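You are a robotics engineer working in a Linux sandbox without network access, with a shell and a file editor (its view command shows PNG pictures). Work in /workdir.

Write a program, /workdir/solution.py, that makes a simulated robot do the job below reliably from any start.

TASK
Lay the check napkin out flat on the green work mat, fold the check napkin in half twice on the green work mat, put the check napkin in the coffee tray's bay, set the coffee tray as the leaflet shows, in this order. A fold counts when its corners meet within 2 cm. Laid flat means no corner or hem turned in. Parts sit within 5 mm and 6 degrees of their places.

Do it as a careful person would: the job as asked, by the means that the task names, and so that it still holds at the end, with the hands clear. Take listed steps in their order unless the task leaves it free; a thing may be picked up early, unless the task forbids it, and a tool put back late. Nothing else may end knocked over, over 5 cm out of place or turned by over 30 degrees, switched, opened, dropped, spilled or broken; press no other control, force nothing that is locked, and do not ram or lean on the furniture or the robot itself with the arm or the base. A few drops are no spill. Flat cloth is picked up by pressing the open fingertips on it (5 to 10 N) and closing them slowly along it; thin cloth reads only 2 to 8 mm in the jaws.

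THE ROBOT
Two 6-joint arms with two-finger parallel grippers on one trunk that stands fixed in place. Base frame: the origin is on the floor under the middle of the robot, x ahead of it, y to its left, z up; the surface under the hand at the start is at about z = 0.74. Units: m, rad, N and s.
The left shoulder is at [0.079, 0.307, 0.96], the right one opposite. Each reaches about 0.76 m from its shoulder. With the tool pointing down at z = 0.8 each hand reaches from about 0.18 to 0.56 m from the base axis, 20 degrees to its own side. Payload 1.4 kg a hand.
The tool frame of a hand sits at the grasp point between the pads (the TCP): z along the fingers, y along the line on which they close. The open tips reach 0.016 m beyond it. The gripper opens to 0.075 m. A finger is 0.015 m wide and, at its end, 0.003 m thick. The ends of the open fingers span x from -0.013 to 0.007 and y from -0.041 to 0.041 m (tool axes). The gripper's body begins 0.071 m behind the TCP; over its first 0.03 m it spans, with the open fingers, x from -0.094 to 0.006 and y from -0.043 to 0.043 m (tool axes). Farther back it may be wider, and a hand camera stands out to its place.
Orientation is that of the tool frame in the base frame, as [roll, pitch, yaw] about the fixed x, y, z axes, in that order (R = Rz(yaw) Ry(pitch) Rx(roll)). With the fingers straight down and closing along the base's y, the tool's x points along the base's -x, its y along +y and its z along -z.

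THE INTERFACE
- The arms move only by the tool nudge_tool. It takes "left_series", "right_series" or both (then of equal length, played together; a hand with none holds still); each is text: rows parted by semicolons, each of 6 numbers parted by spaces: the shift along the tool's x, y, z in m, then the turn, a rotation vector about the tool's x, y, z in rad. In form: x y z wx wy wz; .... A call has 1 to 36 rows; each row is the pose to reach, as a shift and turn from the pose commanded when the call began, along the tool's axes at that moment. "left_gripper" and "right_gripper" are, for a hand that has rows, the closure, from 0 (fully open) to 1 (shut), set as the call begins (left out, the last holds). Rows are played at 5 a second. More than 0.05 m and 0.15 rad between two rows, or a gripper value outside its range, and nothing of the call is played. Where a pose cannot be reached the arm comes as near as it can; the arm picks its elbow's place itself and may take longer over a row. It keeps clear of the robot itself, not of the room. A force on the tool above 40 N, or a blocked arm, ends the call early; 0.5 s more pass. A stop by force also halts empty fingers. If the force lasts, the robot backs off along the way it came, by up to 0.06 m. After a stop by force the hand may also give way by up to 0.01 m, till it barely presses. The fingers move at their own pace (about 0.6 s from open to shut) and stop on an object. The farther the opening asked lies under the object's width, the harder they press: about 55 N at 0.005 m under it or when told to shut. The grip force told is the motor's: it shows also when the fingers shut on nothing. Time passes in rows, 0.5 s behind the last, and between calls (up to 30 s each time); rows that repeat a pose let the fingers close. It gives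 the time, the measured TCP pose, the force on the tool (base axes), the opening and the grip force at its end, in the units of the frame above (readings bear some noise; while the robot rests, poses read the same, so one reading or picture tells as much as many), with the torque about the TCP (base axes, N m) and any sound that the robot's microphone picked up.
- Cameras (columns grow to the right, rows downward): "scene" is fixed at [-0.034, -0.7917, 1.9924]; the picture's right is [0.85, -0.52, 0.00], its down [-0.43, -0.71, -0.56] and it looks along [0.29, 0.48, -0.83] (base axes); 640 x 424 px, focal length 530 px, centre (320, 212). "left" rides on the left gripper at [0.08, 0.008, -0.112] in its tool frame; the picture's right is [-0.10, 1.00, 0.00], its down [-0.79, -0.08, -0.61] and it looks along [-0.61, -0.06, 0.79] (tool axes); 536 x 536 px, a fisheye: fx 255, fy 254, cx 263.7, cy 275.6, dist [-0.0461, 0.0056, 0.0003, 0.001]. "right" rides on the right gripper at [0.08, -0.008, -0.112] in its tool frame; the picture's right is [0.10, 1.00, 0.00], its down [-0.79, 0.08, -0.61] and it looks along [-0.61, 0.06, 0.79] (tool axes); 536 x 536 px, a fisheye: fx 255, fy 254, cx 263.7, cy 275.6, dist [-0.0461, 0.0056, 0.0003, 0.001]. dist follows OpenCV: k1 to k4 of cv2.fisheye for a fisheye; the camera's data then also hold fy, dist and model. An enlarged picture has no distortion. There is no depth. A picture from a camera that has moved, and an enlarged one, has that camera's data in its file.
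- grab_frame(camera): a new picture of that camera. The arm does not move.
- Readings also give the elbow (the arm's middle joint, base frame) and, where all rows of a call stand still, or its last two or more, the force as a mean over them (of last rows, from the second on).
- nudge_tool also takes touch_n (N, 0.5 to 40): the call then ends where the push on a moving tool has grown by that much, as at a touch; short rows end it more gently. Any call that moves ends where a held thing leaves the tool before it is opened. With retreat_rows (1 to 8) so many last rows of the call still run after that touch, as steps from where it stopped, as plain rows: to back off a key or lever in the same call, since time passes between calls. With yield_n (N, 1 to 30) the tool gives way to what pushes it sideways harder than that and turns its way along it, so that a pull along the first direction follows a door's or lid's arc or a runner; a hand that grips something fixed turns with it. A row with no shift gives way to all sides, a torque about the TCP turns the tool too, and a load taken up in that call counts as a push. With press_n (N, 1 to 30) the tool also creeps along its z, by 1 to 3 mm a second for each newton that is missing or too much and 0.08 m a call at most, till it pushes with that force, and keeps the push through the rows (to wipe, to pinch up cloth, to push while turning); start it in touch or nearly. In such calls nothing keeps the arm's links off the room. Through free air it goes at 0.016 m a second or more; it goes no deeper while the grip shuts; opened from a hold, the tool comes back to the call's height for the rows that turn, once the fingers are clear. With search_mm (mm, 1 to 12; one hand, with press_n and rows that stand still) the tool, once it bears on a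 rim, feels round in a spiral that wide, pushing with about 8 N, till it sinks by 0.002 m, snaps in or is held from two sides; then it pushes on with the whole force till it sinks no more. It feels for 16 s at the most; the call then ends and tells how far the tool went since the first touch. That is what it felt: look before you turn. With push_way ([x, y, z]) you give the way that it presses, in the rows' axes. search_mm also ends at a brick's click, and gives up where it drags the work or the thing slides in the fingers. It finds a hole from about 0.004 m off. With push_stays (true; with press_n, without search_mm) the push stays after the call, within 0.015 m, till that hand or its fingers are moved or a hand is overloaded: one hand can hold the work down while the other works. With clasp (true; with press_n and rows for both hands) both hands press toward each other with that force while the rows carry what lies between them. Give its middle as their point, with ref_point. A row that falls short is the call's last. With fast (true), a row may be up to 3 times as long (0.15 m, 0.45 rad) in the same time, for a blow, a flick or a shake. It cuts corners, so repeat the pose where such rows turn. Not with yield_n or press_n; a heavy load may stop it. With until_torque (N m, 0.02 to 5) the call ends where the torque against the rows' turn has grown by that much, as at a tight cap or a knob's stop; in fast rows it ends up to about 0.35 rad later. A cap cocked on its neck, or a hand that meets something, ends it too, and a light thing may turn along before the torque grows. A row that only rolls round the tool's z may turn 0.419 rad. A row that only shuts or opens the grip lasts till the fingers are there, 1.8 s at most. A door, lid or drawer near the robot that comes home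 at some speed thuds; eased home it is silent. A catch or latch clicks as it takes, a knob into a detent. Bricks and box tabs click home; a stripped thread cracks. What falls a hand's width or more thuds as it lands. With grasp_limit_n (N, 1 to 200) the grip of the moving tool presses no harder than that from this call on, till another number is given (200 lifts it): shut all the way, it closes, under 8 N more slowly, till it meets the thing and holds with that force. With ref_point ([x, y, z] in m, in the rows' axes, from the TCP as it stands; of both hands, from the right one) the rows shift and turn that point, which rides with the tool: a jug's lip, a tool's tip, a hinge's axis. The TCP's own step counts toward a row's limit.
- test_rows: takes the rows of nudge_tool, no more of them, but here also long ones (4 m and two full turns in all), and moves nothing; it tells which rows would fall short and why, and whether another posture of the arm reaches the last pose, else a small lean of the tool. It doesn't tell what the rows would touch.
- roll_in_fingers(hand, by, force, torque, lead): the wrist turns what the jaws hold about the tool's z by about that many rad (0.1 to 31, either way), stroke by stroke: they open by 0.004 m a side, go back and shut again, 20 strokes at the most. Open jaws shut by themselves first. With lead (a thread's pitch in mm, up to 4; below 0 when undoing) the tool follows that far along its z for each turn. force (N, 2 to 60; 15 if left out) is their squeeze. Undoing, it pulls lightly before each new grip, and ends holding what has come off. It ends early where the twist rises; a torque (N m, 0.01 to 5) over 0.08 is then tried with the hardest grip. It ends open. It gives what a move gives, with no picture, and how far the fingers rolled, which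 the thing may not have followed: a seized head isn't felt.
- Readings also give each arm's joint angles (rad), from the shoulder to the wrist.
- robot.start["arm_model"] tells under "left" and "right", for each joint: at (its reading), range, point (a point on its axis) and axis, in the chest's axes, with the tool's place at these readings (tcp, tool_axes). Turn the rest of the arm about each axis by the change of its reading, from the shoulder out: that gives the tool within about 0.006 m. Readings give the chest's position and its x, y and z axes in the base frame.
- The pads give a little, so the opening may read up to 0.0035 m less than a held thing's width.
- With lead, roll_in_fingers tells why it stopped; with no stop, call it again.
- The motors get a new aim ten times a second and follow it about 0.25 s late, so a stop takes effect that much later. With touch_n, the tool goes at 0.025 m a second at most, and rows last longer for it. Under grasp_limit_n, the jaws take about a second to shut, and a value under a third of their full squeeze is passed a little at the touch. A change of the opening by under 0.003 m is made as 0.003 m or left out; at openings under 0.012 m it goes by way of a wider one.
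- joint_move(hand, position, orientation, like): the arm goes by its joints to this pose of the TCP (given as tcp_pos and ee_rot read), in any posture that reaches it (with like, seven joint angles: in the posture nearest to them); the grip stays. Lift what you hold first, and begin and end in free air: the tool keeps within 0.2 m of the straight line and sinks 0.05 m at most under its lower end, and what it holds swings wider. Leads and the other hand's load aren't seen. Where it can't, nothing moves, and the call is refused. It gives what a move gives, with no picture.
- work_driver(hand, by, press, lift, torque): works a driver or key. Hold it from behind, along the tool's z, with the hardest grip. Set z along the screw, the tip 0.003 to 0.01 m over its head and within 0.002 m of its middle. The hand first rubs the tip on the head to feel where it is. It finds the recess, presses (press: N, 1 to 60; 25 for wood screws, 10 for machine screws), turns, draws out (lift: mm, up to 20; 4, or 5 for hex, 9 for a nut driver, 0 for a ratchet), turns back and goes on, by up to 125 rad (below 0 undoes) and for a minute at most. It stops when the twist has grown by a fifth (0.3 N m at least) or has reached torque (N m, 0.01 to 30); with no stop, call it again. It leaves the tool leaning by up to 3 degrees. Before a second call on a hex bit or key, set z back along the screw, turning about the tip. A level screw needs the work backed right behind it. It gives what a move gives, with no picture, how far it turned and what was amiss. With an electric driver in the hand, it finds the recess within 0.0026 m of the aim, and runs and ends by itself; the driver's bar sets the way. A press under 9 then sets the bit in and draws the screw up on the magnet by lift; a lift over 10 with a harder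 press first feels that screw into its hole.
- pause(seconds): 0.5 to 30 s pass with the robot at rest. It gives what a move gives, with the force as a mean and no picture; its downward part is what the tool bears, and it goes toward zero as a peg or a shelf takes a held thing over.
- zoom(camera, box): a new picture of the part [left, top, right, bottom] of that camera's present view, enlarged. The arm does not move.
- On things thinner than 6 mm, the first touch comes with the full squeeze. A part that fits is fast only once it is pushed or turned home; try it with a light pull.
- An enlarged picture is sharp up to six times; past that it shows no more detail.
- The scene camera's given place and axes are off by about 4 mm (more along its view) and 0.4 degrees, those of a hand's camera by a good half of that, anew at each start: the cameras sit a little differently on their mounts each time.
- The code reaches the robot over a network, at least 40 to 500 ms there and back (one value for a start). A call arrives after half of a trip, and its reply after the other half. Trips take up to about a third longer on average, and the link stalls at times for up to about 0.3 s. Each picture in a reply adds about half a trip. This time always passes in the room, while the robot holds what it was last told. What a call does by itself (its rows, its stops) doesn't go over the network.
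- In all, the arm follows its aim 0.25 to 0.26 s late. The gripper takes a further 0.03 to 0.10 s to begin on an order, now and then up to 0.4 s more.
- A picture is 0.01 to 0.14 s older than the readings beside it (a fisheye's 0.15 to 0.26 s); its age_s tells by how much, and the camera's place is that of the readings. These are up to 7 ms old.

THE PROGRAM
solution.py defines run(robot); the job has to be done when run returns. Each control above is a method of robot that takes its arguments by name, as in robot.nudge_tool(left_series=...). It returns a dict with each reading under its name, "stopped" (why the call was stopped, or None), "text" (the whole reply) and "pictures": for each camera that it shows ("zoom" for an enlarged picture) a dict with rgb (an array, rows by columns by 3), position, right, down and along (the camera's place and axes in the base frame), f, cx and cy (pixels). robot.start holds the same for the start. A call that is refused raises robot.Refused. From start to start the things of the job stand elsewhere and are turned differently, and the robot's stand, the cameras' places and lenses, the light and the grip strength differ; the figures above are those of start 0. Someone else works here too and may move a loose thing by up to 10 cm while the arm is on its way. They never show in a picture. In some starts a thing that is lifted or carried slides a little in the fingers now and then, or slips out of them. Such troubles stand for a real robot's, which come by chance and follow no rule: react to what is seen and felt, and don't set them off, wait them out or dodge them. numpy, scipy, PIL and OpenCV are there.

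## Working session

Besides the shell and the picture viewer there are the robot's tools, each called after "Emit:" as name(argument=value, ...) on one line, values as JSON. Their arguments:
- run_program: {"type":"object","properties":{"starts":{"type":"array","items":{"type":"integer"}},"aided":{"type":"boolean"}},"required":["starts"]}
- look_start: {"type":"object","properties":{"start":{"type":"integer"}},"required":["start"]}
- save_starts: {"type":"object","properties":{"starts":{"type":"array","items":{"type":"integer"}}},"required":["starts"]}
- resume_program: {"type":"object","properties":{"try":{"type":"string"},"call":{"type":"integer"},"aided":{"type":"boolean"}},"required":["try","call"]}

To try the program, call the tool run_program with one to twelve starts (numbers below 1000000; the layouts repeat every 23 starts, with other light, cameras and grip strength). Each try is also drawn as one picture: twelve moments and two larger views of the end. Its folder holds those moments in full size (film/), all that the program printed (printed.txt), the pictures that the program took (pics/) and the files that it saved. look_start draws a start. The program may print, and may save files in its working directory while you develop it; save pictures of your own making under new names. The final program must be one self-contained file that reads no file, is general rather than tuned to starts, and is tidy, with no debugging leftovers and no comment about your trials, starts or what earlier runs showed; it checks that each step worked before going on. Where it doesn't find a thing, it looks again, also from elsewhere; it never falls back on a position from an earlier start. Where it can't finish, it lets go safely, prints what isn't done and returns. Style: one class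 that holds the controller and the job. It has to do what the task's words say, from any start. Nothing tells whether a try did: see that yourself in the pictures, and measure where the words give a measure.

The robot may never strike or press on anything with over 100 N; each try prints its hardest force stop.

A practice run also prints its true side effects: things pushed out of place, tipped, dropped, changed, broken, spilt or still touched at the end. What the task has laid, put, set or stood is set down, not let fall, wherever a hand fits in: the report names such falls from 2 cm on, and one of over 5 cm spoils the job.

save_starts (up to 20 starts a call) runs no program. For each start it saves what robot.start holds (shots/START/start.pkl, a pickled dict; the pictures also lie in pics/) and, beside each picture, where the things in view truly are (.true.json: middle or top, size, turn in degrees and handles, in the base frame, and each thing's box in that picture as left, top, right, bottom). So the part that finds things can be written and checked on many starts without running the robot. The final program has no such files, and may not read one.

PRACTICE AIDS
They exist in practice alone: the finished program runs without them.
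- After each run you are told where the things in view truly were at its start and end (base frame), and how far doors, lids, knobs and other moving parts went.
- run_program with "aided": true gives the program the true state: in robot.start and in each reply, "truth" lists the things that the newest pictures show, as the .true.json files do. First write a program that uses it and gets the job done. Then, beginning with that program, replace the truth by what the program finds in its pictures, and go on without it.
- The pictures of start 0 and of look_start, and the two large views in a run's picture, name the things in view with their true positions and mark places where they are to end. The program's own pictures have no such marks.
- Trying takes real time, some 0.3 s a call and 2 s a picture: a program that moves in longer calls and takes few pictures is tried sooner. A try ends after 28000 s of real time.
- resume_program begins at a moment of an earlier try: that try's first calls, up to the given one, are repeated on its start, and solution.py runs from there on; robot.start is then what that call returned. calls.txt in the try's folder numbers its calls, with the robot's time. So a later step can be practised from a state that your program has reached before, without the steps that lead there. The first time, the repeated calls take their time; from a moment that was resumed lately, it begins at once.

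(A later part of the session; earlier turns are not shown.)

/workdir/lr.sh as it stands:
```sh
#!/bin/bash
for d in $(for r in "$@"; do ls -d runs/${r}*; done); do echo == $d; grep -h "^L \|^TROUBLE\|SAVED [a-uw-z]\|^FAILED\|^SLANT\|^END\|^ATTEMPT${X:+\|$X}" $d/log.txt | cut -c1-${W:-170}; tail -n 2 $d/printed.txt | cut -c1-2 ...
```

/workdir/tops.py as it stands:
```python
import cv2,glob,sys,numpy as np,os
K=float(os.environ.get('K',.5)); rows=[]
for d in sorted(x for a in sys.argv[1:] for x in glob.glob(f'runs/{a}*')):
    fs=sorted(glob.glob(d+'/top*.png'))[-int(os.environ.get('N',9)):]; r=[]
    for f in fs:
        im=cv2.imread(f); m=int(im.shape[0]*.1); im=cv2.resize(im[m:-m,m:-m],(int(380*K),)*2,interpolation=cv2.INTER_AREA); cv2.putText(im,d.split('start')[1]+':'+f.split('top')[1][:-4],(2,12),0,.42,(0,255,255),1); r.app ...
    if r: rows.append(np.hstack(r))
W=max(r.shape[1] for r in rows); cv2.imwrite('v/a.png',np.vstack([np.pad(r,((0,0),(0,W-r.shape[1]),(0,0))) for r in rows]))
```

```bash
cd /workdir && W=150 ./lr.sh 097; K=.5 N=11 python3 tops.py 097
```

```text
== runs/097_start31
L folds None open 0.2 y [117, 0, -106, -20] x [31, 0, -117, 38] z [3, 0, 1, 11] D [44, 121, 137, 158, 178, 268] top 75 hz 298 t 39.5
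L folds None open 0.57 y [152, 0, -292, -136] x [-194, 0, -137, -67] z [1, 1, 1, 3] D [152, 171, 246, 315, 323, 448] top 20 hz 302 t 82.0
L folds None open 0.95 y [13, 0, -325, -310] x [-297, 0, 30, -295] z [1, 1, 1, 1] D [297, 323, 325, 326, 428, 470] top 19 hz 299 t 134.4
L folds None open 0.82 y [20, 0, -320, -284] x [-216, 0, 26, -298] z [1, 7, 2, 1] D [217, 315, 321, 326, 412, 417] top 29 hz 301 t 180.8
L folds None open 0.77 y [46, 0, -237, -227] x [-192, 0, 67, -262] z [1, 1, 1, 1] D [197, 246, 282, 329, 347, 384] top 27 hz 301 t 232.8
L folds None open 0.5 y [164, 0, -201, 47] x [-114, 0, -169, -30] z [1, 1, 1, 10] D [56, 144, 200, 263, 284, 369] top 34 hz 301 t 269.4
L folds None open 0.76 y [-11, 0, -251, -239] x [-191, 0, 77, -237] z [1, 1, 8, 1] D [191, 233, 263, 314, 337, 360] top 31 hz 301 t 320.1
L folds None open 0.78 y [10, 0, -251, -217] x [-195, 0, 57, -260] z [1, 1, 1, 1] D [195, 236, 257, 319, 339, 363] top 27 hz 300 t 369.5
L folds None open 0.75 y [33, 0, -227, -208] x [-198, 0, 74, -243] z [1, 1, 1, 1] D [201, 239, 245, 318, 320, 376] top 25 hz 300 t 423.0
L folds None open 0.44 y [149, 0, -201, 27] x [-161, 0, -172, -29] z [1, 1, 1, 3] D [40, 180, 219, 265, 269, 350] top 35 hz 301 t 458.4
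END Traceback (most recent call last):
== runs/097_start32
L folds None open 0.22 y [116, 0, -100, -23] x [23, 0, -128, 35] z [1, 0, 1, 6] D [42, 118, 140, 162, 180, 264] top 70 hz 299 t 44.2
L folds None open 0.55 y [161, 0, -277, -106] x [-201, 0, -180, -69] z [5, 1, 1, 2] D [126, 204, 258, 298, 330, 439] top 23 hz 303 t 80.7
L folds None open 0.91 y [8, 0, -334, -316] x [-310, 0, 6, -319] z [1, 1, 1, 1] D [310, 324, 325, 334, 449, 466] top 27 hz 299 t 132.2
L folds None open 0.91 y [19, 0, -329, -309] x [-306, 0, -5, -330] z [1, 1, 1, 1] D [307, 326, 329, 329, 452, 460] top 28 hz 301 t 184.4
L folds None open 0.91 y [17, 0, -333, -311] x [-304, 0, 0, -324] z [1, 1, 1, 1] D [304, 325, 329, 333, 449, 464] top 28 hz 299 t 233.2
L folds None open 0.91 y [22, 0, -325, -306] x [-306, 0, -11, -332] z [1, 2, 1, 1] D [307, 322, 325, 329, 452, 455] top 28 hz 298 t 282.8
L folds None open 0.91 y [61, 0, -285, -267] x [-294, 0, 8, -321] z [1, 1, 1, 1] D [285, 300, 329, 329, 418, 459] top 26 hz 299 t 331.2
L folds None open 0.88 y [53, 0, -293, -274] x [-270, 0, 21, -305] z [1, 1, 1, 1] D [275, 294, 327, 329, 410, 452] top 28 hz 298 t 381.8
L folds None open 0.87 y [72, 0, -263, -255] x [-279, 0, 18, -306] z [1, 1, 6, 1] D [264, 288, 324, 328, 398, 448] top 26 hz 298 t 432.1
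L folds None open 0.86 y [90, 0, -241, -240] x [-272, 0, 27, -290] z [1, 1, 1, 1] D [243, 287, 317, 330, 376, 446] top 27 hz 301 t 480.5
END Traceback (most recent call last):
== runs/097_start34
L folds None open 0.2 y [117, 0, -106, -20] x [31, 0, -117, 38] z [3, 0, 1, 11] D [44, 121, 137, 158, 178, 268] top 75 hz 298 t 41.5
L folds None open 0.45 y [179, 0, -218, -88] x [-183, 0, -212, -84] z [4, 1, 9, 1] D [122, 183, 256, 285, 304, 398] top 21 hz 301 t 85.8
L folds None open 0.87 y [-80, 0, -304, -380] x [-308, 0, 69, -192] z [1, 1, 22, 8] D [272, 312, 318, 322, 426, 439] top 25 hz 300 t 145.2
L folds None open 0.49 y [-195, 0, -200, -396] x [193, 0, 219, 4] z [1, 1, 19, 1] D [32, 274, 276, 291, 297, 396] top 27 hz 300 t 185.3
L folds None open 0.57 y [47, 0, -218, -146] x [-56, 0, 23, -305] z [1, 1, 4, 6] D [73, 219, 277, 315, 336, 338] top 37 hz 301 t 238.6
L folds None open 0.81 y [66, 0, -173, -169] x [-237, 0, 54, -269] z [1, 1, 7, 6] D [181, 237, 246, 318, 323, 377] top 27 hz 299 t 293.8
L folds None open 0.73 y [34, 0, -168, -145] x [-239, 0, 45, -283] z [6, 8, 6, 6] D [174, 184, 241, 318, 329, 349] top 35 hz 300 t 347.7
L folds None open 0.59 y [226, 0, -159, 89] x [-218, 0, -248, -88] z [2, 1, 8, 1] D [125, 189, 295, 295, 314, 386] top 25 hz 301 t 385.2
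L folds None open 0.95 y [-29, 0, -327, -323] x [-309, 0, 7, -325] z [1, 3, 6, 3] D [294, 310, 327, 332, 434, 458] top 17 hz 299 t 441.9
L folds 0 open 0.97 y [8, 0, -328, -321] x [-327, 0, -7, -331] z [1, 8, 10, 4] D [324, 327, 328, 329, 461, 464] top 10 hz 297 t 496.3
END Traceback (most recent call last):
== runs/097_start36
L folds None open 0.2 y [117, 0, -106, -20] x [31, 0, -117, 38] z [3, 0, 1, 11] D [44, 121, 137, 158, 178, 268] top 75 hz 298 t 46.1
L folds None open 0.56 y [146, 0, -298, -139] x [-189, 0, -144, -52] z [1, 5, 1, 2] D [148, 184, 239, 316, 331, 446] top 22 hz 302 t 86.7
L folds 0 open 0.95 y [1, 0, -325, -329] x [-313, 0, 19, -309] z [1, 9, 1, 2] D [313, 326, 328, 330, 451, 465] top 12 hz 300 t 139.7
L folds 1 open 0.49 y [7, 0, -329, -326] x [3, 0, 5, 1] z [2, 6, 1, 1] D [5, 9, 326, 329, 333, 336] top 11 hz 299 t 176.1
L out open 0.27 y [2, 0, -9, -5] x [1, 0, 19, 15] z [11, 3, 1, 1] D [6, 8, 16, 19, 21, 23] top 19 hz 72 t 213.8
L smoothed open 0.27 y [-2, 0, -9, -3] x [0, 0, 17, 14] z [5, 3, 2, 1] D [3, 7, 14, 15, 19, 19] top 17 hz 59 t 224.5
L smoothed open 0.27 y [-2, 0, -8, -2] x [1, 0, 16, 12] z [4, 3, 2, 1] D [2, 7, 11, 12, 16, 18] top 16 hz 60 t 232.9
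L smoothed open 0.27 y [-1, 0, -8, -2] x [2, 0, 17, 13] z [4, 3, 2, 1] D [2, 7, 11, 13, 17, 19] top 14 hz 60 t 241.3
L folds 2 open 0.27 y [-1, 0, -8, -2] x [2, 0, 17, 13] z [4, 3, 2, 1] D [2, 7, 11, 13, 17, 19] top 14 hz 301 t 245.5
L bay open 0.24 y [-3, 0, -4, 9] x [2, 0, -8, -10] z [8, 8, 7, 7] D [4, 9, 10, 13, 13, 17] top 31 hz 281 t 279.2
L bay folds None [[-86, -105], [98, -64], [95, 100], [-105, 91]]
SAVED bay call 159 clock 279.2
L beside open 0.24 y [2, 0, -8, -9] x [3, 0, 4, -10] z [8, 8, 7, 7] D [4, 9, 10, 13, 14, 17] top 30 hz 279 t 303.6
L bay folds None [[-88, 86], [-76, -81], [110, -82], [106, 95]]
== runs/097_start38
L folds None open 0.22 y [114, 0, -98, -33] x [29, 0, -132, 37] z [2, 0, 1, 1] D [50, 118, 147, 164, 181, 266] top 71 hz 299 t 38.8
L folds None open 0.55 y [133, 0, -294, -125] x [-184, 0, -152, -59] z [1, 1, 1, 2] D [138, 193, 227, 287, 331, 428] top 26 hz 300 t 74.8
L folds 0 open 0.95 y [5, 0, -332, -319] x [-318, 0, 6, -316] z [1, 1, 1, 1] D [318, 322, 324, 332, 449, 467] top 10 hz 303 t 123.4
L folds None open 0.49 y [17, 0, -331, -286] x [-6, 0, -18, -31] z [2, 3, 2, 1] D [18, 47, 288, 304, 331, 348] top 19 hz 298 t 152.3
L folds None open 0.91 y [17, 0, -243, -292] x [-329, 0, -24, -318] z [1, 1, 1, 16] D [244, 298, 310, 329, 401, 432] top 17 hz 300 t 201.2
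L folds None open 0.82 y [36, 0, -168, -268] x [-319, 0, -15, -285] z [1, 1, 1, 17] D [169, 288, 306, 321, 366, 392] top 23 hz 300 t 248.1
L folds None open 0.45 y [-198, 0, -170, -359] x [205, 0, 233, 26] z [1, 1, 1, 12] D [40, 241, 281, 285, 288, 360] top 34 hz 303 t 284.9
L folds None open 0.78 y [27, 0, -242, -208] x [-300, 0, 3, -293] z [1, 2, 9, 12] D [235, 242, 298, 301, 359, 405] top 22 hz 299 t 331.9
L folds None open 0.78 y [-5, 0, -255, -240] x [-259, 0, 18, -285] z [2, 11, 10, 12] D [237, 256, 259, 303, 373, 373] top 26 hz 299 t 380.2
TROUBLE an arm fell short [('left hand out of reach, approached as far as the arm can', 'row 2 (row 2: the arm would meet the other arm; short by 0.01
FAILED an arm fell short
L folds None open 0.29 y [-87, 0, -246, -319] x [-54, 0, 48, -52] z [-694, -739, -739, -739] D [112, 124, 194, 236, 251, 323] top -682 hz 341 t 432.8
FAILED the napkin is out of reach
END Traceback (most recent call last):
```

View /workdir/v/a.png

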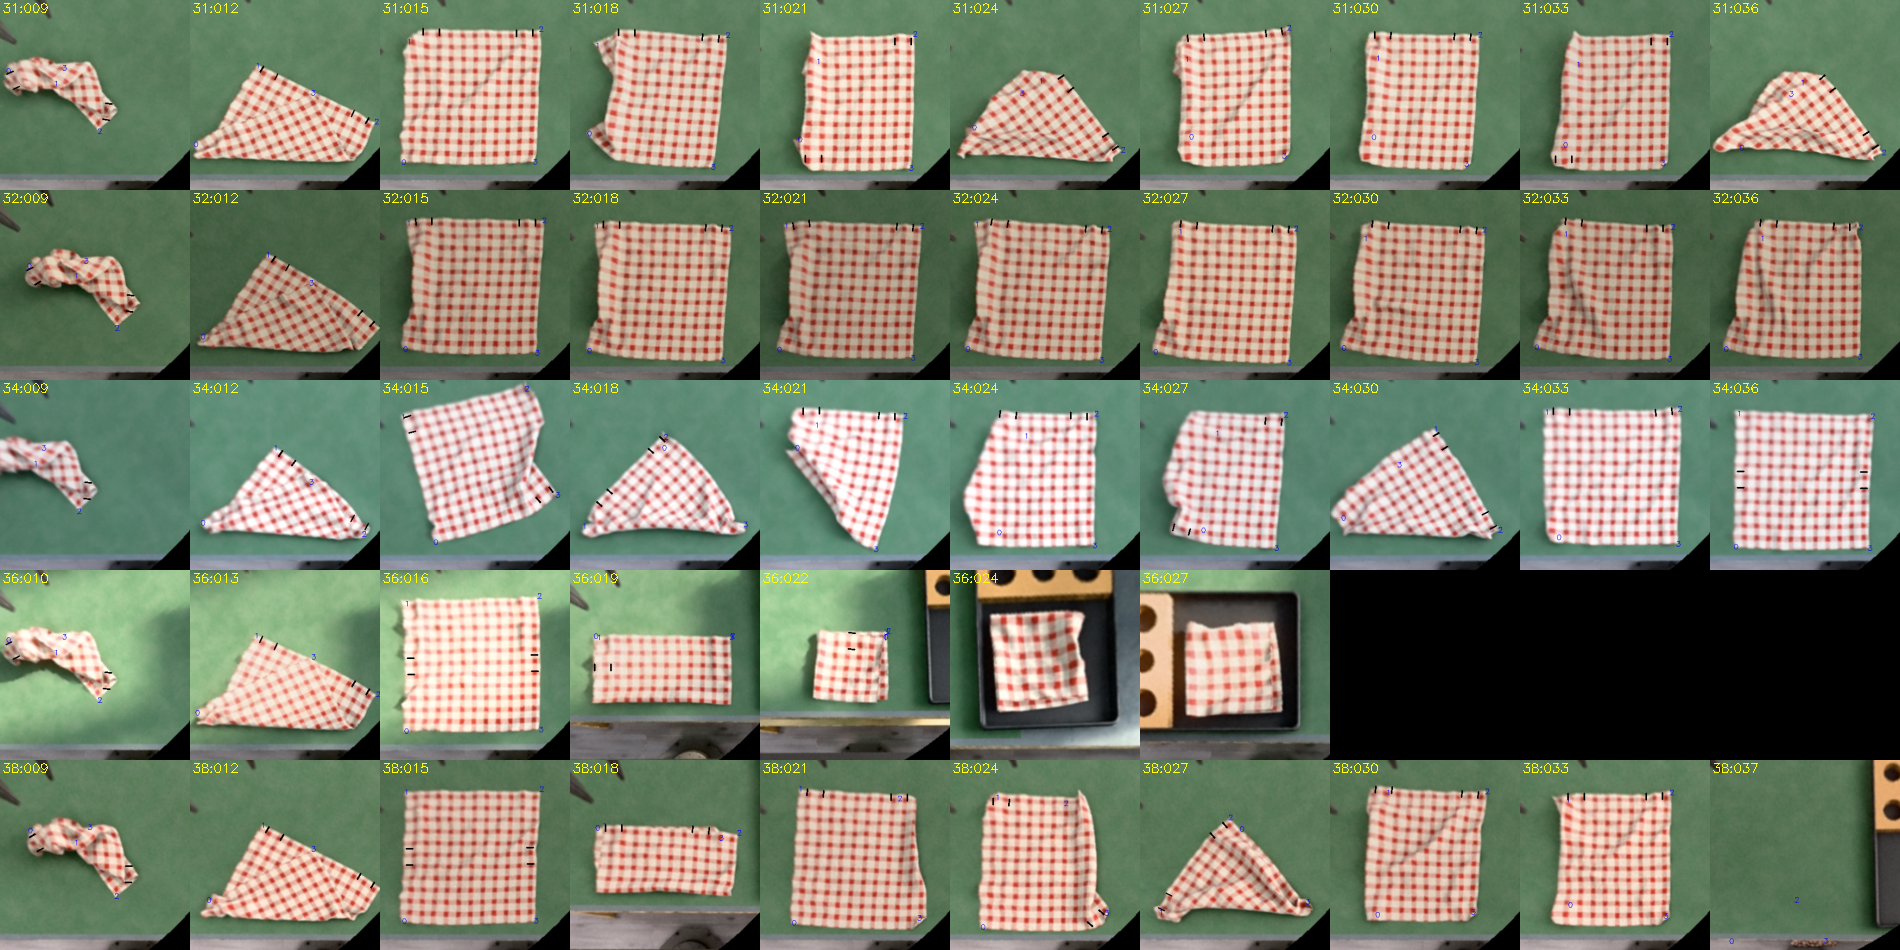

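```bash
cd /workdir && grep -n "FAILED" runs/097_start38/log.txt | head; awk '/t 380.2/{f=1} f' runs/097_start38/log.txt | cut -c1-220 | sed -n '1,12p;40,80p'; echo ------; awk '/L folds 0 open 0.95/{f=1} f' runs/097_start38/log.txt | cut -c1-200 | head -42
```

```text
491:FAILED an arm fell short
515:FAILED the napkin is out of reach
  find_napkin<find_napkin c231 t 380.2 738 l [0.262 0.442 0.98 ] err [ 6.  4. 10.] F [1.3, 0.9, 1.5] w 0.0416 0.0
  find_napkin<find_napkin c231 t 380.2 738 r [ 0.364 -0.073  1.04 ] err [ 1. -1. -0.] F [-0.7, -0.8, -1.2] w 0.0416 0.0
  view 33 right find_napkin
NAP look [[0.335, 0.111, 0.742], [0.594, 0.116, 0.751], [0.612, -0.139, 0.75], [0.309, -0.124, 0.752]] 0.78 0.766
SAVED v33 call 232 clock 380.2
QUAD area 0.82 [[0.287, -0.132], [0.607, -0.136], [0.607, 0.127], [0.287, 0.145]] short [0.017 0.    0.004 0.004] stray 0.015 sides [0.264 0.278 0.32  0.32 ]
L folds None open 0.78 y [-5, 0, -255, -240] x [-259, 0, 18, -285] z [2, 11, 10, 12] D [237, 256, 259, 303, 373, 373] top 26 hz 299 t 380.2
  hem 68 37 [(array([0.6  , 0.096]), 0, 30), (array([ 0.601, -0.097]), 0, 30)]
  hover<spread_by_hem c233 t 384.5 743 l [0.603 0.094 0.825] err [-1. -2. -2.] F [-0.7, 0.9, -0.6] w 0.0416 0.0
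  hover<spread_by_hem c233 t 384.5 743 r [ 0.605 -0.097  0.827] err [-1.  0. -1.] F [1.3, 0.0, 0.7] w 0.0416 0.1
  view 34 left refined
SHIFT left [ 0.    -0.008] 0.97112393
TROUBLE an arm fell short [('left hand out of reach, approached as far as the arm can', 'row 2 (row 2: the arm would meet the other arm; short by 0.011 m and 0.035 rad)')]
  lay<spread_by_hem c252 t 411.5 800 l [0.281 0.077 1.046] err [0. 0. 0.] F [-2.7, 1.0, -1.8] w 0.0022 32.0
  lay<spread_by_hem c252 t 411.5 800 r [ 0.289 -0.079  1.039] err [0. 0. 0.] F [-1.2, -0.9, -1.6] w 0.0018 50.2
FAILED an arm fell short
  attempt<release_napkin c253 t 412.4 802 l [0.285 0.082 1.047] err [  5. -16.   1.] F [1.3, -4.5, 1.8] w 0.002 31.4
  attempt<release_napkin c253 t 412.4 802 r [ 0.296 -0.082  1.041] err [ 6. 16.  2.] F [1.6, 3.3, 0.9] w 0.0018 49.9
  attempt<release_napkin c254 t 415.0 808 l [0.288 0.081 0.775] err [  8. -17.   5.] F [-0.9, -2.3, 1.8] w 0.0022 31.4
  attempt<release_napkin c254 t 415.0 808 r [ 0.298 -0.081  0.775] err [ 8. 17.  5.] F [-1.3, 2.5, 0.3] w 0.0018 49.9
  jaws<let_go c255 t 416.2 812 l [0.282 0.095 0.771] err [ 2. -3.  1.] F [-0.9, -1.2, 0.6] w 0.04 0.0
  jaws<let_go c255 t 416.2 812 r [ 0.293 -0.092  0.77 ] err [3. 6. 0.] F [-0.2, 0.4, 1.5] w 0.0398 0.2
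  let_go<attempt c256 t 417.5 815 l [0.281 0.098 0.855] err [1. 1. 0.] F [-0.7, 1.0, -1.6] w 0.04 0.0
  let_go<attempt c256 t 417.5 815 r [ 0.292 -0.096  0.856] err [2. 3. 1.] F [-0.2, 1.1, -0.9] w 0.0398 0.1
  attempt<withdraw c257 t 421.3 821 l [0.259 0.438 0.971] err [2. 1. 1.] F [-0.6, -1.0, -1.3] w 0.04 0.0
  attempt<withdraw c258 t 424.3 825 r [ 0.259 -0.436  0.97 ] err [3. 2. 0.] F [-1.5, 2.5, -1.4] w 0.0398 0.1
  attempt<withdraw c259 t 425.6 827 l [0.259 0.439 0.971] err [2. 1. 1.] F [-0.6, -1.0, -0.5] w 0.04 0.1
SYNC left clock: 426.4 left_tcp_pos: [0.2545, 0.4518, 0.9922] left_ee_rot: [3.131, 0.262, -2.829] left_contact_force: [0.8, 0.0, 0.2] left_moment: [0.0, 0.02, - [1.6981 1.6622 0.8934]
SYNC right clock: 427.2 left_tcp_pos: [0.2544, 0.4518, 0.9922] left_ee_rot: [3.131, 0.262, -2.829] left_contact_force: [0.9, 0.3, 1.7] left_moment: [0.0, 0.02, 0 [ 1.4858 -1.1403  0.753 ]
  find_napkin<find_napkin c262 t 430.5 835 l [0.258 0.439 0.971] err [1. 2. 1.] F [0.9, 1.0, 0.8] w 0.04 0.0
  find_napkin<find_napkin c262 t 430.5 835 r [ 0.352 -0.07   1.039] err [-0.  1. -1.] F [-1.6, -1.4, -1.2] w 0.0398 0.1
  view 36 right find_napkin
  find_napkin<find_napkin c264 t 432.8 841 l [0.258 0.439 0.971] err [1. 2. 1.] F [0.1, -0.1, 0.8] w 0.04 0.0
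  find_napkin<find_napkin c264 t 432.8 841 r [ 0.346 -0.192  1.082] err [-1. -0.  2.] F [1.5, 0.8, 0.1] w 0.0398 0.0
  view 37 right find_napkin
NAP look [[0.246, 0.031, 0.046], [0.3, 0.118, 0.001], [0.348, -0.128, 0.001], [0.248, -0.201, 0.001]] 0.29 0.057
SAVED v37 call 265 clock 432.8
QUAD area 0.06 [[0.221, -0.256], [0.257, -0.242], [0.257, -0.092], [0.21, -0.123]] short [1. 1. 1. 1.] stray 1.000 sides [0.039 0.056 0.133 0.15 ]
L folds None open 0.29 y [-87, 0, -246, -319] x [-54, 0, 48, -52] z [-694, -739, -739, -739] D [112, 124, 194, 236, 251, 323] top -682 hz 341 t 432.8
FAILED the napkin is out of reach
  jaws<let_go c266 t 435.5 848 l [0.258 0.439 0.971] err [1. 2. 1.] F [-0.8, -0.2, 0.0] w 0.04 0.1
  jaws<let_go c266 t 435.5 848 r [ 0.346 -0.193  1.082] err [-1. -0.  2.] F [0.4, 1.2, -0.3] w 0.0398 0.1
  let_go<attempt c267 t 436.3 852 l [0.258 0.439 0.971] err [1. 2. 1.] F [0.5, 0.1, 0.1] w 0.04 0.1
  let_go<attempt c267 t 436.3 852 r [ 0.346 -0.193  1.082] err [-1. -0.  2.] F [0.2, 1.2, -0.4] w 0.0398 0.1
  attempt<withdraw c268 t 437.6 855 l [0.258 0.439 0.971] err [1. 2. 1.] F [0.8, -0.5, -0.1] w 0.04 0.0
  attempt<withdraw c269 t 440.0 860 r [ 0.255 -0.438  0.968] err [-2. -0. -2.] F [-0.1, 0.0, 0.8] w 0.0398 0.1
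  attempt<withdraw c270 t 441.2 863 l [0.258 0.439 0.971] err [1. 2. 1.] F [0.4, 0.2, 0.9] w 0.04 0.0
SYNC left clock: 442.1 left_tcp_pos: [0.2541, 0.4519, 0.992] left_ee_rot: [3.131, 0.26, -2.829] left_contact_force: [0.9, -0.1, 0.3] left_moment: [0.01, 0.0, 0. [1.2905 1.7062 0.7334]
SYNC right clock: 442.9 left_tcp_pos: [0.2541, 0.4519, 0.992] left_ee_rot: [3.131, 0.26, -2.829] left_contact_force: [0.4, -0.3, -0.3] left_moment: [0.02, 0.01,  [-1.4027 -0.1113 -3.4332]
END Traceback (most recent call last):
  File "solution.py", line 1916, in guarded
    try: f()
         ~^^
------
L folds 0 open 0.95 y [5, 0, -332, -319] x [-318, 0, 6, -316] z [1, 1, 1, 1] D [318, 322, 324, 332, 449, 467] top 10 hz 303 t 123.4
  hover<fold_lengthwise c76 t 128.2 233 l [0.456 0.157 0.827] err [ 1. -1.  1.] F [0.9, 0.3, 0.4] w 0.0392 0.0
  hover<fold_lengthwise c76 t 128.2 233 r [ 0.458 -0.132  0.827] err [0. 0. 1.] F [0.0, 0.1, 0.8] w 0.0396 0.0
  view 16 left refined
SHIFT left [ 0.0012 -0.0021] 0.9722893
  view 17 right refined
SHIFT right [ 0.0048 -0.008 ] 0.98471415
  pinch<pinch c81 t 131.6 239 l [0.454 0.156 0.763] err [-1.  1. -0.] F [-1.7, 0.8, 0.2] w 0.0392 0.1
  pinch<pinch c81 t 131.6 239 r [ 0.462 -0.141  0.764] err [-1. -1.  1.] F [-1.2, 0.2, 0.8] w 0.0396 0.1
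  press_on_cloth<pinch c82 t 133.1 241 l [0.455 0.156 0.739] err [-3.  0. -4.] F [0.6, -0.7, 9.5] w 0.0392 0.1
  press_on_cloth<pinch c82 t 133.1 241 r [ 0.462 -0.141  0.74 ] err [-3. -1. -3.] F [0.1, 0.7, 9.9] w 0.0394 0.0
  jaws<pinch c83 t 135.8 246 l [0.455 0.156 0.739] err [-2.  1. -4.] F [-1.1, 0.4, 6.5] w 0.0018 30.4
  jaws<pinch c83 t 135.8 246 r [ 0.463 -0.141  0.74 ] err [-1. -1. -3.] F [-1.1, -0.7, 8.5] w 0.002 30.3
  jaws<pinch c84 t 136.7 248 l [0.455 0.156 0.739] err [-3.  0. -4.] F [0.6, -0.2, 6.8] w 0.0016 50.1
  jaws<pinch c84 t 136.7 248 r [ 0.463 -0.142  0.74 ] err [-1. -2. -3.] F [-1.7, -0.7, 7.7] w 0.0018 49.5
  pinch<pinch c85 t 137.7 250 l [0.448 0.159 0.743] err [-9.  3. -9.] F [-0.5, 0.4, -1.3] w 0.0018 50.5
  pinch<pinch c85 t 137.7 250 r [ 0.457 -0.144  0.745] err [-7. -4. -7.] F [1.1, -0.1, -1.5] w 0.0018 50.5
W [0.0018, 0.0018]
  fold_lengthwise<do_napkin c86 t 139.9 255 l [0.459 0.155 0.944] err [ 0. -1. -1.] F [-2.8, -0.2, -0.3] w 0.0018 50.0
  fold_lengthwise<do_napkin c86 t 139.9 255 r [ 0.464 -0.141  0.95 ] err [ 1. -1.  5.] F [-1.9, -0.8, -1.4] w 0.0018 49.6
SPAN 0.29525290928602155 0.295812507753596
NAP hang [[0.453, 0.169, 0.792], [0.452, 0.154, 0.79], [0.455, -0.173, 0.813], [0.445, -0.154, 0.801]] 0.11 0.963
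  lay<fold_lengthwise c87 t 142.0 259 l [0.557 0.086 0.922] err [-3.  0. -8.] F [-4.5, 1.3, -1.9] w 0.0018 50.3
  lay<fold_lengthwise c87 t 142.0 259 r [ 0.563 -0.21   0.932] err [ 3. -0.  2.] F [-3.9, -0.2, -1.3] w 0.0018 50.5
  lay<fold_lengthwise c88 t 145.6 271 l [0.304 0.085 0.748] err [-1. -1.  2.] F [0.1, 0.5, 0.8] w 0.0016 49.7
  lay<fold_lengthwise c88 t 145.6 271 r [ 0.304 -0.212  0.745] err [-1. -2. -1.] F [0.9, -0.7, 0.7] w 0.0018 50.2
  jaws<let_go c89 t 146.6 274 l [0.305 0.085 0.748] err [-0. -0.  2.] F [-0.8, -0.2, 3.8] w 0.0196 0.0
  jaws<let_go c89 t 146.6 274 r [ 0.307 -0.212  0.746] err [ 2. -2.  0.] F [0.6, -0.8, 1.2] w 0.0198 0.0
  let_go<fold_lengthwise c90 t 147.8 278 l [0.305 0.087 0.856] err [-0.  1.  1.] F [0.3, -0.1, -0.8] w 0.0196 0.2
  let_go<fold_lengthwise c90 t 147.8 278 r [ 0.305 -0.212  0.854] err [ 0. -2. -1.] F [-0.7, -0.2, -1.9] w 0.0198 0.0
  find_napkin<find_napkin c91 t 152.3 281 l [0.256 0.437 0.969] err [-1. -1. -1.] F [0.4, -1.6, 0.3] w 0.0196 0.1
  find_napkin<find_napkin c91 t 152.3 281 r [ 0.291 -0.133  1.039] err [ 1.  0. -1.] F [-0.7, -1.2, -1.4] w 0.0198 0.0
  view 18 right find_napkin
NAP look [[0.453, 0.104, 0.742], [0.459, 0.087, 0.743], [0.441, -0.244, 0.742], [0.428, -0.199, 0.741]] 0.49 0.759
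SAVED v18 call 92 clock 152.3
QUAD area 0.51 [[0.293, -0.228], [0.451, -0.241], [0.46, 0.112], [0.298, 0.105]] short [0.004 0.014 0.012 0.001] stray 0.013 sides [0.158 0.161 0.333 0.353]
L folds None open 0.49 y [17, 0, -331, -286] x [-6, 0, -18, -31] z [2, 3, 2, 1] D [18, 47, 288, 304, 331, 348] top 19 hz 298 t 152.3
  hem 95 1 [(array([0.452, 0.064]), -1, 0), (array([ 0.447, -0.15 ]), -5, 0)]
  hem 94 1 [(array([0.451, 0.064]), -1, 0), (array([ 0.44 , -0.196]), -6, 0)]
  hem 93 1 [(array([0.451, 0.07 ]), -1, 0), (array([ 0.447, -0.15 ]), -5, 0)]
  hem 90 1 [(array([0.451, 0.068]), -1, 0), (array([ 0.44 , -0.196]), -6, 0)]
  hover<spread_by_hem c93 t 157.2 287 l [0.451 0.063 0.824] err [-0. -1. -1.] F [1.2, -0.6, 0.4] w 0.0396 0.1
```

```bash
cd /workdir && awk '/L folds None open 0.45 y \[179/{f=1} f' runs/097_start34/log.txt | cut -c1-190 | head -75; cat src/b_geom.py | sed -n 1,125p
```

```text
L folds None open 0.45 y [179, 0, -218, -88] x [-183, 0, -212, -84] z [4, 1, 9, 1] D [122, 183, 256, 285, 304, 398] top 21 hz 301 t 85.8
  hem 36 12 [(array([ 0.501, -0.004]), -36, 25), (array([ 0.343, -0.182]), -30, 0)]
  hem 35 12 [(array([ 0.501, -0.005]), -36, 25), (array([ 0.345, -0.18 ]), -31, 0)]
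  hover<spread_by_hem c52 t 90.6 156 l [ 0.506 -0.003  0.826] err [ 1.  3. -1.] F [-1.2, 0.6, 0.2] w 0.0403 0.1
  hover<spread_by_hem c52 t 90.6 156 r [ 0.342 -0.182  0.826] err [-2. -1.  1.] F [0.2, 0.3, 0.4] w 0.04 0.0
  view 13 left refined
SHIFT left [-0.0031 -0.0071] 0.9753663
  pinch<pinch c54 t 92.4 159 l [ 0.504 -0.011  0.763] err [ 2.  2. -1.] F [0.9, -1.3, 0.6] w 0.0403 0.1
  settle<pinch c55 t 93.3 160 l [ 0.501 -0.015  0.763] err [-1. -2. -1.] F [-0.9, 0.2, -0.5] w 0.0403 0.2
  press_on_cloth<pinch c56 t 94.9 161 l [ 0.501 -0.014  0.743] err [-3.  0. -1.] F [0.6, -0.3, 9.2] w 0.0403 0.1
  jaws<pinch c57 t 97.7 166 l [ 0.501 -0.014  0.743] err [-2.  0. -1.] F [-1.1, 0.8, 10.3] w 0.0018 29.8
  jaws<pinch c58 t 99.1 168 l [ 0.501 -0.015  0.743] err [-2. -0. -1.] F [0.0, 0.2, 10.6] w 0.0018 58.0
  pinch<pinch c59 t 100.2 171 l [ 0.502 -0.014  0.746] err [-1.  1. -6.] F [0.6, -0.3, 0.7] w 0.0018 57.9
W [0.0018]
  spread_by_hem<spread c60 t 101.6 173 l [ 0.493 -0.026  0.778] err [-0. -0. -2.] F [-1.2, 0.8, -1.4] w 0.0018 58.2
  view 14 right refined
SHIFT right [0.0197 0.0044] 0.94397926
  pinch<pinch c62 t 103.4 178 r [ 0.363 -0.177  0.763] err [-0.  1.  1.] F [-1.8, -0.1, 0.1] w 0.04 0.1
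  press_on_cloth<pinch c63 t 105.0 181 r [ 0.369 -0.176  0.742] err [4. 0. 0.] F [1.0, 0.4, 8.3] w 0.04 0.2
  jaws<pinch c64 t 107.8 186 r [ 0.366 -0.177  0.742] err [ 1. -1.  0.] F [-1.2, 0.4, 9.1] w 0.0018 30.2
  jaws<pinch c65 t 109.2 189 r [ 0.366 -0.177  0.742] err [ 1. -1.  0.] F [-1.5, -0.8, 8.9] w 0.0018 57.4
  pinch<pinch c66 t 110.4 192 r [ 0.365 -0.177  0.753] err [ 0. -0.  1.] F [-0.2, 1.1, -0.7] w 0.0018 58.0
W [0.0018]
  hang<spread_by_hem c67 t 114.0 201 l [0.445 0.094 1.085] err [-2. -2.  0.] F [-1.1, -0.2, -1.0] w 0.0014 57.5
  hang<spread_by_hem c67 t 114.0 201 r [ 0.447 -0.097  1.08 ] err [-0.  0. -5.] F [-1.0, -0.1, -2.6] w 0.0018 57.0
  hang<spread_by_hem c68 t 114.9 203 l [0.447 0.099 1.083] err [-0. -2. -2.] F [2.4, -0.9, 2.3] w 0.0014 58.1
  hang<spread_by_hem c68 t 114.9 203 r [ 0.448 -0.099  1.085] err [0. 1. 0.] F [-0.1, -0.1, -0.9] w 0.0018 58.3
  hang<spread_by_hem c69 t 115.9 205 l [0.446 0.103 1.083] err [-1. -2. -2.] F [2.4, -1.2, 2.1] w 0.0014 58.1
  hang<spread_by_hem c69 t 115.9 205 r [ 0.449 -0.106  1.086] err [ 2. -1.  1.] F [1.3, 0.1, 1.4] w 0.0018 58.2
  hang<spread_by_hem c70 t 117.1 209 l [0.446 0.108 1.083] err [-2. -1. -2.] F [-0.7, -0.8, -0.4] w 0.0014 58.0
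  hang<spread_by_hem c70 t 117.1 209 r [ 0.448 -0.109  1.085] err [ 0. -1.  0.] F [-1.0, 0.8, -0.9] w 0.0018 57.5
  hang<spread_by_hem c71 t 118.0 211 l [0.446 0.111 1.084] err [-1. -1. -1.] F [2.2, -1.7, 1.8] w 0.0014 58.1
  hang<spread_by_hem c71 t 118.0 211 r [ 0.447 -0.113  1.085] err [-1. -1.  0.] F [0.6, 0.8, 0.0] w 0.0018 57.7
  hang<spread_by_hem c72 t 119.0 213 l [0.446 0.116 1.083] err [-2. -1. -2.] F [3.5, -2.2, 2.4] w 0.0014 57.9
  hang<spread_by_hem c72 t 119.0 213 r [ 0.447 -0.118  1.088] err [-1. -1.  3.] F [-2.6, -0.9, -2.7] w 0.0018 57.9
  hang<spread_by_hem c73 t 120.0 215 l [0.446 0.12  1.084] err [-2. -1. -1.] F [0.5, -0.3, 0.2] w 0.0014 57.8
  hang<spread_by_hem c73 t 120.0 215 r [ 0.448 -0.122  1.088] err [ 1. -1.  3.] F [-0.7, -0.2, -0.8] w 0.0018 57.7
  hang<spread_by_hem c74 t 120.9 217 l [0.446 0.124 1.084] err [-1. -1. -1.] F [1.4, -1.0, 1.4] w 0.0014 57.5
  hang<spread_by_hem c74 t 120.9 217 r [ 0.448 -0.125  1.085] err [ 1. -1.  0.] F [3.1, 0.6, 2.1] w 0.0018 58.0
  hang<spread_by_hem c75 t 121.9 219 l [0.446 0.127 1.084] err [-1. -2. -1.] F [2.7, -2.2, 1.1] w 0.0014 58.2
  hang<spread_by_hem c75 t 121.9 219 r [ 0.447 -0.128  1.084] err [-0.  1. -1.] F [2.0, 2.3, 1.5] w 0.0018 57.7
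  hang<spread_by_hem c76 t 123.0 220 l [0.446 0.13  1.084] err [-2. -6. -1.] F [1.8, -2.3, 2.0] w 0.0014 57.7
  hang<spread_by_hem c76 t 123.0 220 r [ 0.448 -0.13   1.084] err [ 1.  6. -1.] F [2.5, 0.9, 1.6] w 0.0018 57.9
SPAN 0.2723087168523846 0.2604760210338694
NAP hang [[0.413, 0.093, 0.784], [0.445, 0.12, 1.057], [0.493, -0.116, 1.045], [0.435, -0.184, 0.852]] 0.17 1.095
  lay<spread_by_hem c77 t 125.6 226 l [0.246 0.126 1.076] err [-1. -2.  1.] F [1.2, -0.2, 0.8] w 0.0014 58.3
  lay<spread_by_hem c77 t 125.6 226 r [ 0.253 -0.127  1.077] err [6. 1. 2.] F [1.1, 0.6, 0.6] w 0.0018 57.7
  lay<spread_by_hem c78 t 129.9 235 l [0.594 0.122 0.774] err [-2. -6. -0.] F [-4.8, 1.5, 0.0] w 0.0014 58.5
  lay<spread_by_hem c78 t 129.9 235 r [ 0.593 -0.125  0.775] err [-2.  4.  1.] F [-3.2, -0.4, 0.1] w 0.0018 58.0
  lay<spread_by_hem c79 t 133.1 242 l [0.612 0.119 0.747] err [  4. -10.   3.] F [3.3, -2.2, 0.6] w 0.0014 57.9
  lay<spread_by_hem c79 t 133.1 242 r [ 0.611 -0.125  0.751] err [4. 4. 7.] F [-3.3, -0.1, 1.3] w 0.0018 57.9
  press_on_cloth<spread_by_hem c80 t 134.7 246 l [0.612 0.122 0.741] err [-2. -6. -3.] F [-4.6, 1.0, 6.0] w 0.0014 57.7
  press_on_cloth<spread_by_hem c80 t 134.7 246 r [ 0.612 -0.126  0.748] err [-1.  2.  4.] F [-5.8, -0.9, 11.5] w 0.0018 58.0
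  press_on_cloth<work_jaws c81 t 136.1 248 l [0.612 0.123 0.742] err [ -2. -11.  -2.] F [1.6, -2.4, 8.6] w 0.0104 0.1
  press_on_cloth<work_jaws c81 t 136.1 248 r [ 0.612 -0.127  0.747] err [-1.  7.  2.] F [-0.4, 2.4, 10.9] w 0.0104 0.0
  press_on_cloth<work_jaws c82 t 137.6 252 l [0.613 0.126 0.742] err [ -1. -13.  -2.] F [1.8, -2.0, 6.0] w 0.0212 0.0
  press_on_cloth<work_jaws c82 t 137.6 252 r [ 0.613 -0.127  0.747] err [-1. 12.  2.] F [0.8, 3.0, 9.2] w 0.0205 0.1
  press_on_cloth<work_jaws c83 t 139.0 256 l [0.612 0.134 0.742] err [-2. -9. -2.] F [2.1, -3.0, 6.4] w 0.0313 0.2
  press_on_cloth<work_jaws c83 t 139.0 256 r [ 0.614 -0.132  0.747] err [ 1. 11.  2.] F [2.1, 2.7, 7.6] w 0.0313 0.1
  press_on_cloth<work_jaws c84 t 140.1 258 l [0.612 0.139 0.742] err [ -2. -10.  -2.] F [-0.4, -1.5, 6.8] w 0.0421 0.1
  press_on_cloth<work_jaws c84 t 140.1 258 r [ 0.614 -0.138  0.748] err [ 1. 11.  3.] F [3.1, 3.8, 6.3] w 0.0421 0.0
  spread_by_hem<spread c85 t 141.6 261 l [0.614 0.146 0.853] err [-0. -3. -2.] F [1.5, -0.8, 0.0] w 0.0421 0.0
  spread_by_hem<spread c85 t 141.6 261 r [ 0.615 -0.148  0.854] err [ 2.  1. -1.] F [-2.4, 0.6, -1.3] w 0.0421 0.1
  find_napkin<find_napkin c86 t 145.2 264 l [0.254 0.438 0.97 ] err [-3.  1.  0.] F [-0.1, -0.3, -1.4] w 0.0421 0.0
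  find_napkin<find_napkin c86 t 145.2 264 r [ 0.365 -0.072  1.041] err [-0.  0.  1.] F [-1.5, 0.2, -1.1] w 0.0421 0.0
  view 15 right find_napkin
NAP look [[0.296, 0.097, 0.741], [0.604, 0.177, 0.741], [0.673, -0.127, 0.762], [0.412, -0.203, 0.748]] 0.87 0.765
SAVED v15 call 87 clock 145.2
QUAD area 0.92 [[0.377, -0.181], [0.684, -0.146], [0.61, 0.18], [0.291, 0.093]] short [0.016 0.016 0.003 0.006] stray 0.027 sides [0.286 0.309 0.33  0.334]
L folds None open 0.87 y [-80, 0, -304, -380] x [-308, 0, 69, -192] z [1, 1, 22, 8] D [272, 312, 318, 322, 426, 439] top 25 hz 300 t 145.2
  hover<spread_by_tips c88 t 150.0 269 l [0.588 0.157 0.829] err [ 1. -1.  2.] F [0.6, -0.7, 0.2] w 0.0392 0.0
  hover<spread_by_tips c88 t 150.0 269 r [ 0.41  -0.173  0.827] err [-2. -1.  2.] F [0.8, 0.4, 0.2] w 0.0392 0.1
  view 16 left refined
SHIFT left [-0.0057 -0.0051] 0.9762125
  view 17 right refined

# ---------------------------------------------------------------- geometry

def rotation(vector):
    return Rotation.from_rotvec(vector).as_matrix()


def rotation_vector(matrix):
    return Rotation.from_matrix(matrix).as_rotvec()


def about_z(degrees):
    return rotation(np.multiply.outer(np.radians(degrees), UP))


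def length(vector):
    return np.linalg.norm(vector, axis=-1)


def unit(vector):
    return vector / (length(vector)[..., None] + 1e-12)


def way(degrees):
    """The level unit vector with this heading."""
    return np.stack([np.cos(np.radians(degrees)), np.sin(np.radians(degrees))], -1)


def heading_of(vector):
    return np.degrees(np.arctan2(vector[..., 1], vector[..., 0]))


def wrap(degrees):
    return (degrees + 180) % 360 - 180


def at_height(place, z):
    place = np.asarray(place, float)[..., :2]
    return np.concatenate([place, np.zeros_like(place[..., :1]) + np.asarray(z)[..., None]], -1)


def placed(pose, points):
    """Points of a thing's own frame in the base frame, for its pose (x, y, heading)."""
    return pose[:2] + np.asarray(points, float)[..., :2] @ about_z(pose[2])[:2, :2].T


def unplaced(pose, points):
    """Points of the base frame in a thing's own frame."""
    return (np.asarray(points, float)[..., :2] - pose[:2]) @ about_z(pose[2])[:2, :2]


def pointing(heading, lean=0.0, tilt=0.0):
    """Tool axes: fingers down and closing across the heading; the tips lean ahead and tilt left."""
    return (about_z(heading) @ rotation([np.radians(tilt), 0, 0]) @ rotation([0, -np.radians(lean), 0])
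            @ np.diag([-1.0, 1.0, -1.0]))


def standing(place, z, heading, lean=0.0, tilt=0.0):
    """The pose in which the lowest edge of the fingertips stands z above the table at a place."""
    axes = pointing(heading, lean, tilt)
    return at_height(place, TABLE + z) - 0.005 * min(1, lean / 10) * axes[:, 0], axes


def forward(arm, joints):
    """TCP, tool axes, joint points and joint axes as the motors read them, for rows of angles."""
    turn = np.tile(np.eye(3), (len(joints), 1, 1))
    shift = np.zeros((len(joints), 3))
    points, axes = [], []
    for axis, point, angle in zip(arm["axis"], arm["point"], (joints - arm["at"]).T):
        points.append(turn @ point + shift)
        axes.append(turn @ axis)
        step = rotation(angle[:, None] * axis)
        shift = shift + np.einsum("nij,nj->ni", turn, point - step @ point)
        turn = turn @ step
    return turn @ arm["tcp"] + shift, turn @ arm["axes"], np.stack(points, 1), np.stack(axes, 1)


def true_pose(arm, joints, error):
    """Fingertips, tool axes and Jacobian, given the joints' offsets and the arm's shift."""
    tcp, axes, points, joint_axes = forward(arm, joints + error[:6])
    tip = tcp + TIP * axes[:, :, 2]
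    return tip + error[6:9], axes, np.concatenate([np.cross(joint_axes, tip[:, None] - points), joint_axes], 2)


def inverse(arm, tips, axes):
    """Joint angles for rows of poses, and which of them the arm reaches with room to spare."""
    tips, axes = np.reshape(tips, (-1, 3)), np.reshape(axes, (-1, 3, 3))
    bearing = heading_of(tips - arm["point"][0])
    joints = np.tile([0, 0.5, 1.5, 0.8, 1.57, 0], (len(tips), 1))
    joints[:, 0] = np.radians(bearing) * arm["axis"][0, 2]
    roll = np.radians(wrap(heading_of(axes[:, :, 1]) - 90 - bearing))
    joints[:, 5] = -np.clip(roll, -2, 2) * np.sign(arm["axis"][5] @ arm["axes"][:, 2])
    weight = np.array([1, 1, 1, 0.2, 0.2, 0.2])
    for _ in range(14):
        tip, now, jacobian = true_pose(arm, joints, arm["error"])
        miss = np.c_[tips - tip, rotation_vector(axes @ now.transpose(0, 2, 1))] * weight
        if length(miss).max() < 3e-5:
            break
        jacobian = jacobian * weight
        normal = jacobian @ jacobian.transpose(0, 2, 1) + 1e-5 * np.eye(6)
        step = np.linalg.solve(normal, jacobian @ miss[..., None])[..., 0]
        step *= np.minimum(1, 0.5 / (np.abs(step).max(1, keepdims=True) + 1e-9))
        joints = np.clip(joints + step, arm["low"], arm["high"])
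    return joints, length(miss) < 4e-4


def leaning_inverse(arm, tips, axes):
    """As inverse, but the tool leans away from the shoulder as far as each pose needs."""
    joints, reached = inverse(arm, tips, axes)
    short = np.flatnonzero(~reached)
    if len(short):
        angles = np.radians(np.arange(3, 76, 3))
        across = unit(np.cross(tips[short] - arm["point"][0], UP))
        leans = rotation((across[:, None] * angles[:, None]).reshape(-1, 3))
        found, good = inverse(arm, np.repeat(tips[short], len(angles), 0),
                              leans @ np.repeat(axes[short], len(angles), 0))
        good = good.reshape(len(short), -1)
        joints[short] = found.reshape(len(short), -1, 6)[np.arange(len(short)), good.argmax(1)]
        reached[short] = good.any(1)
    return joints, reached


# ---------------------------------------------------------------- pictures

def project(view, points):
```

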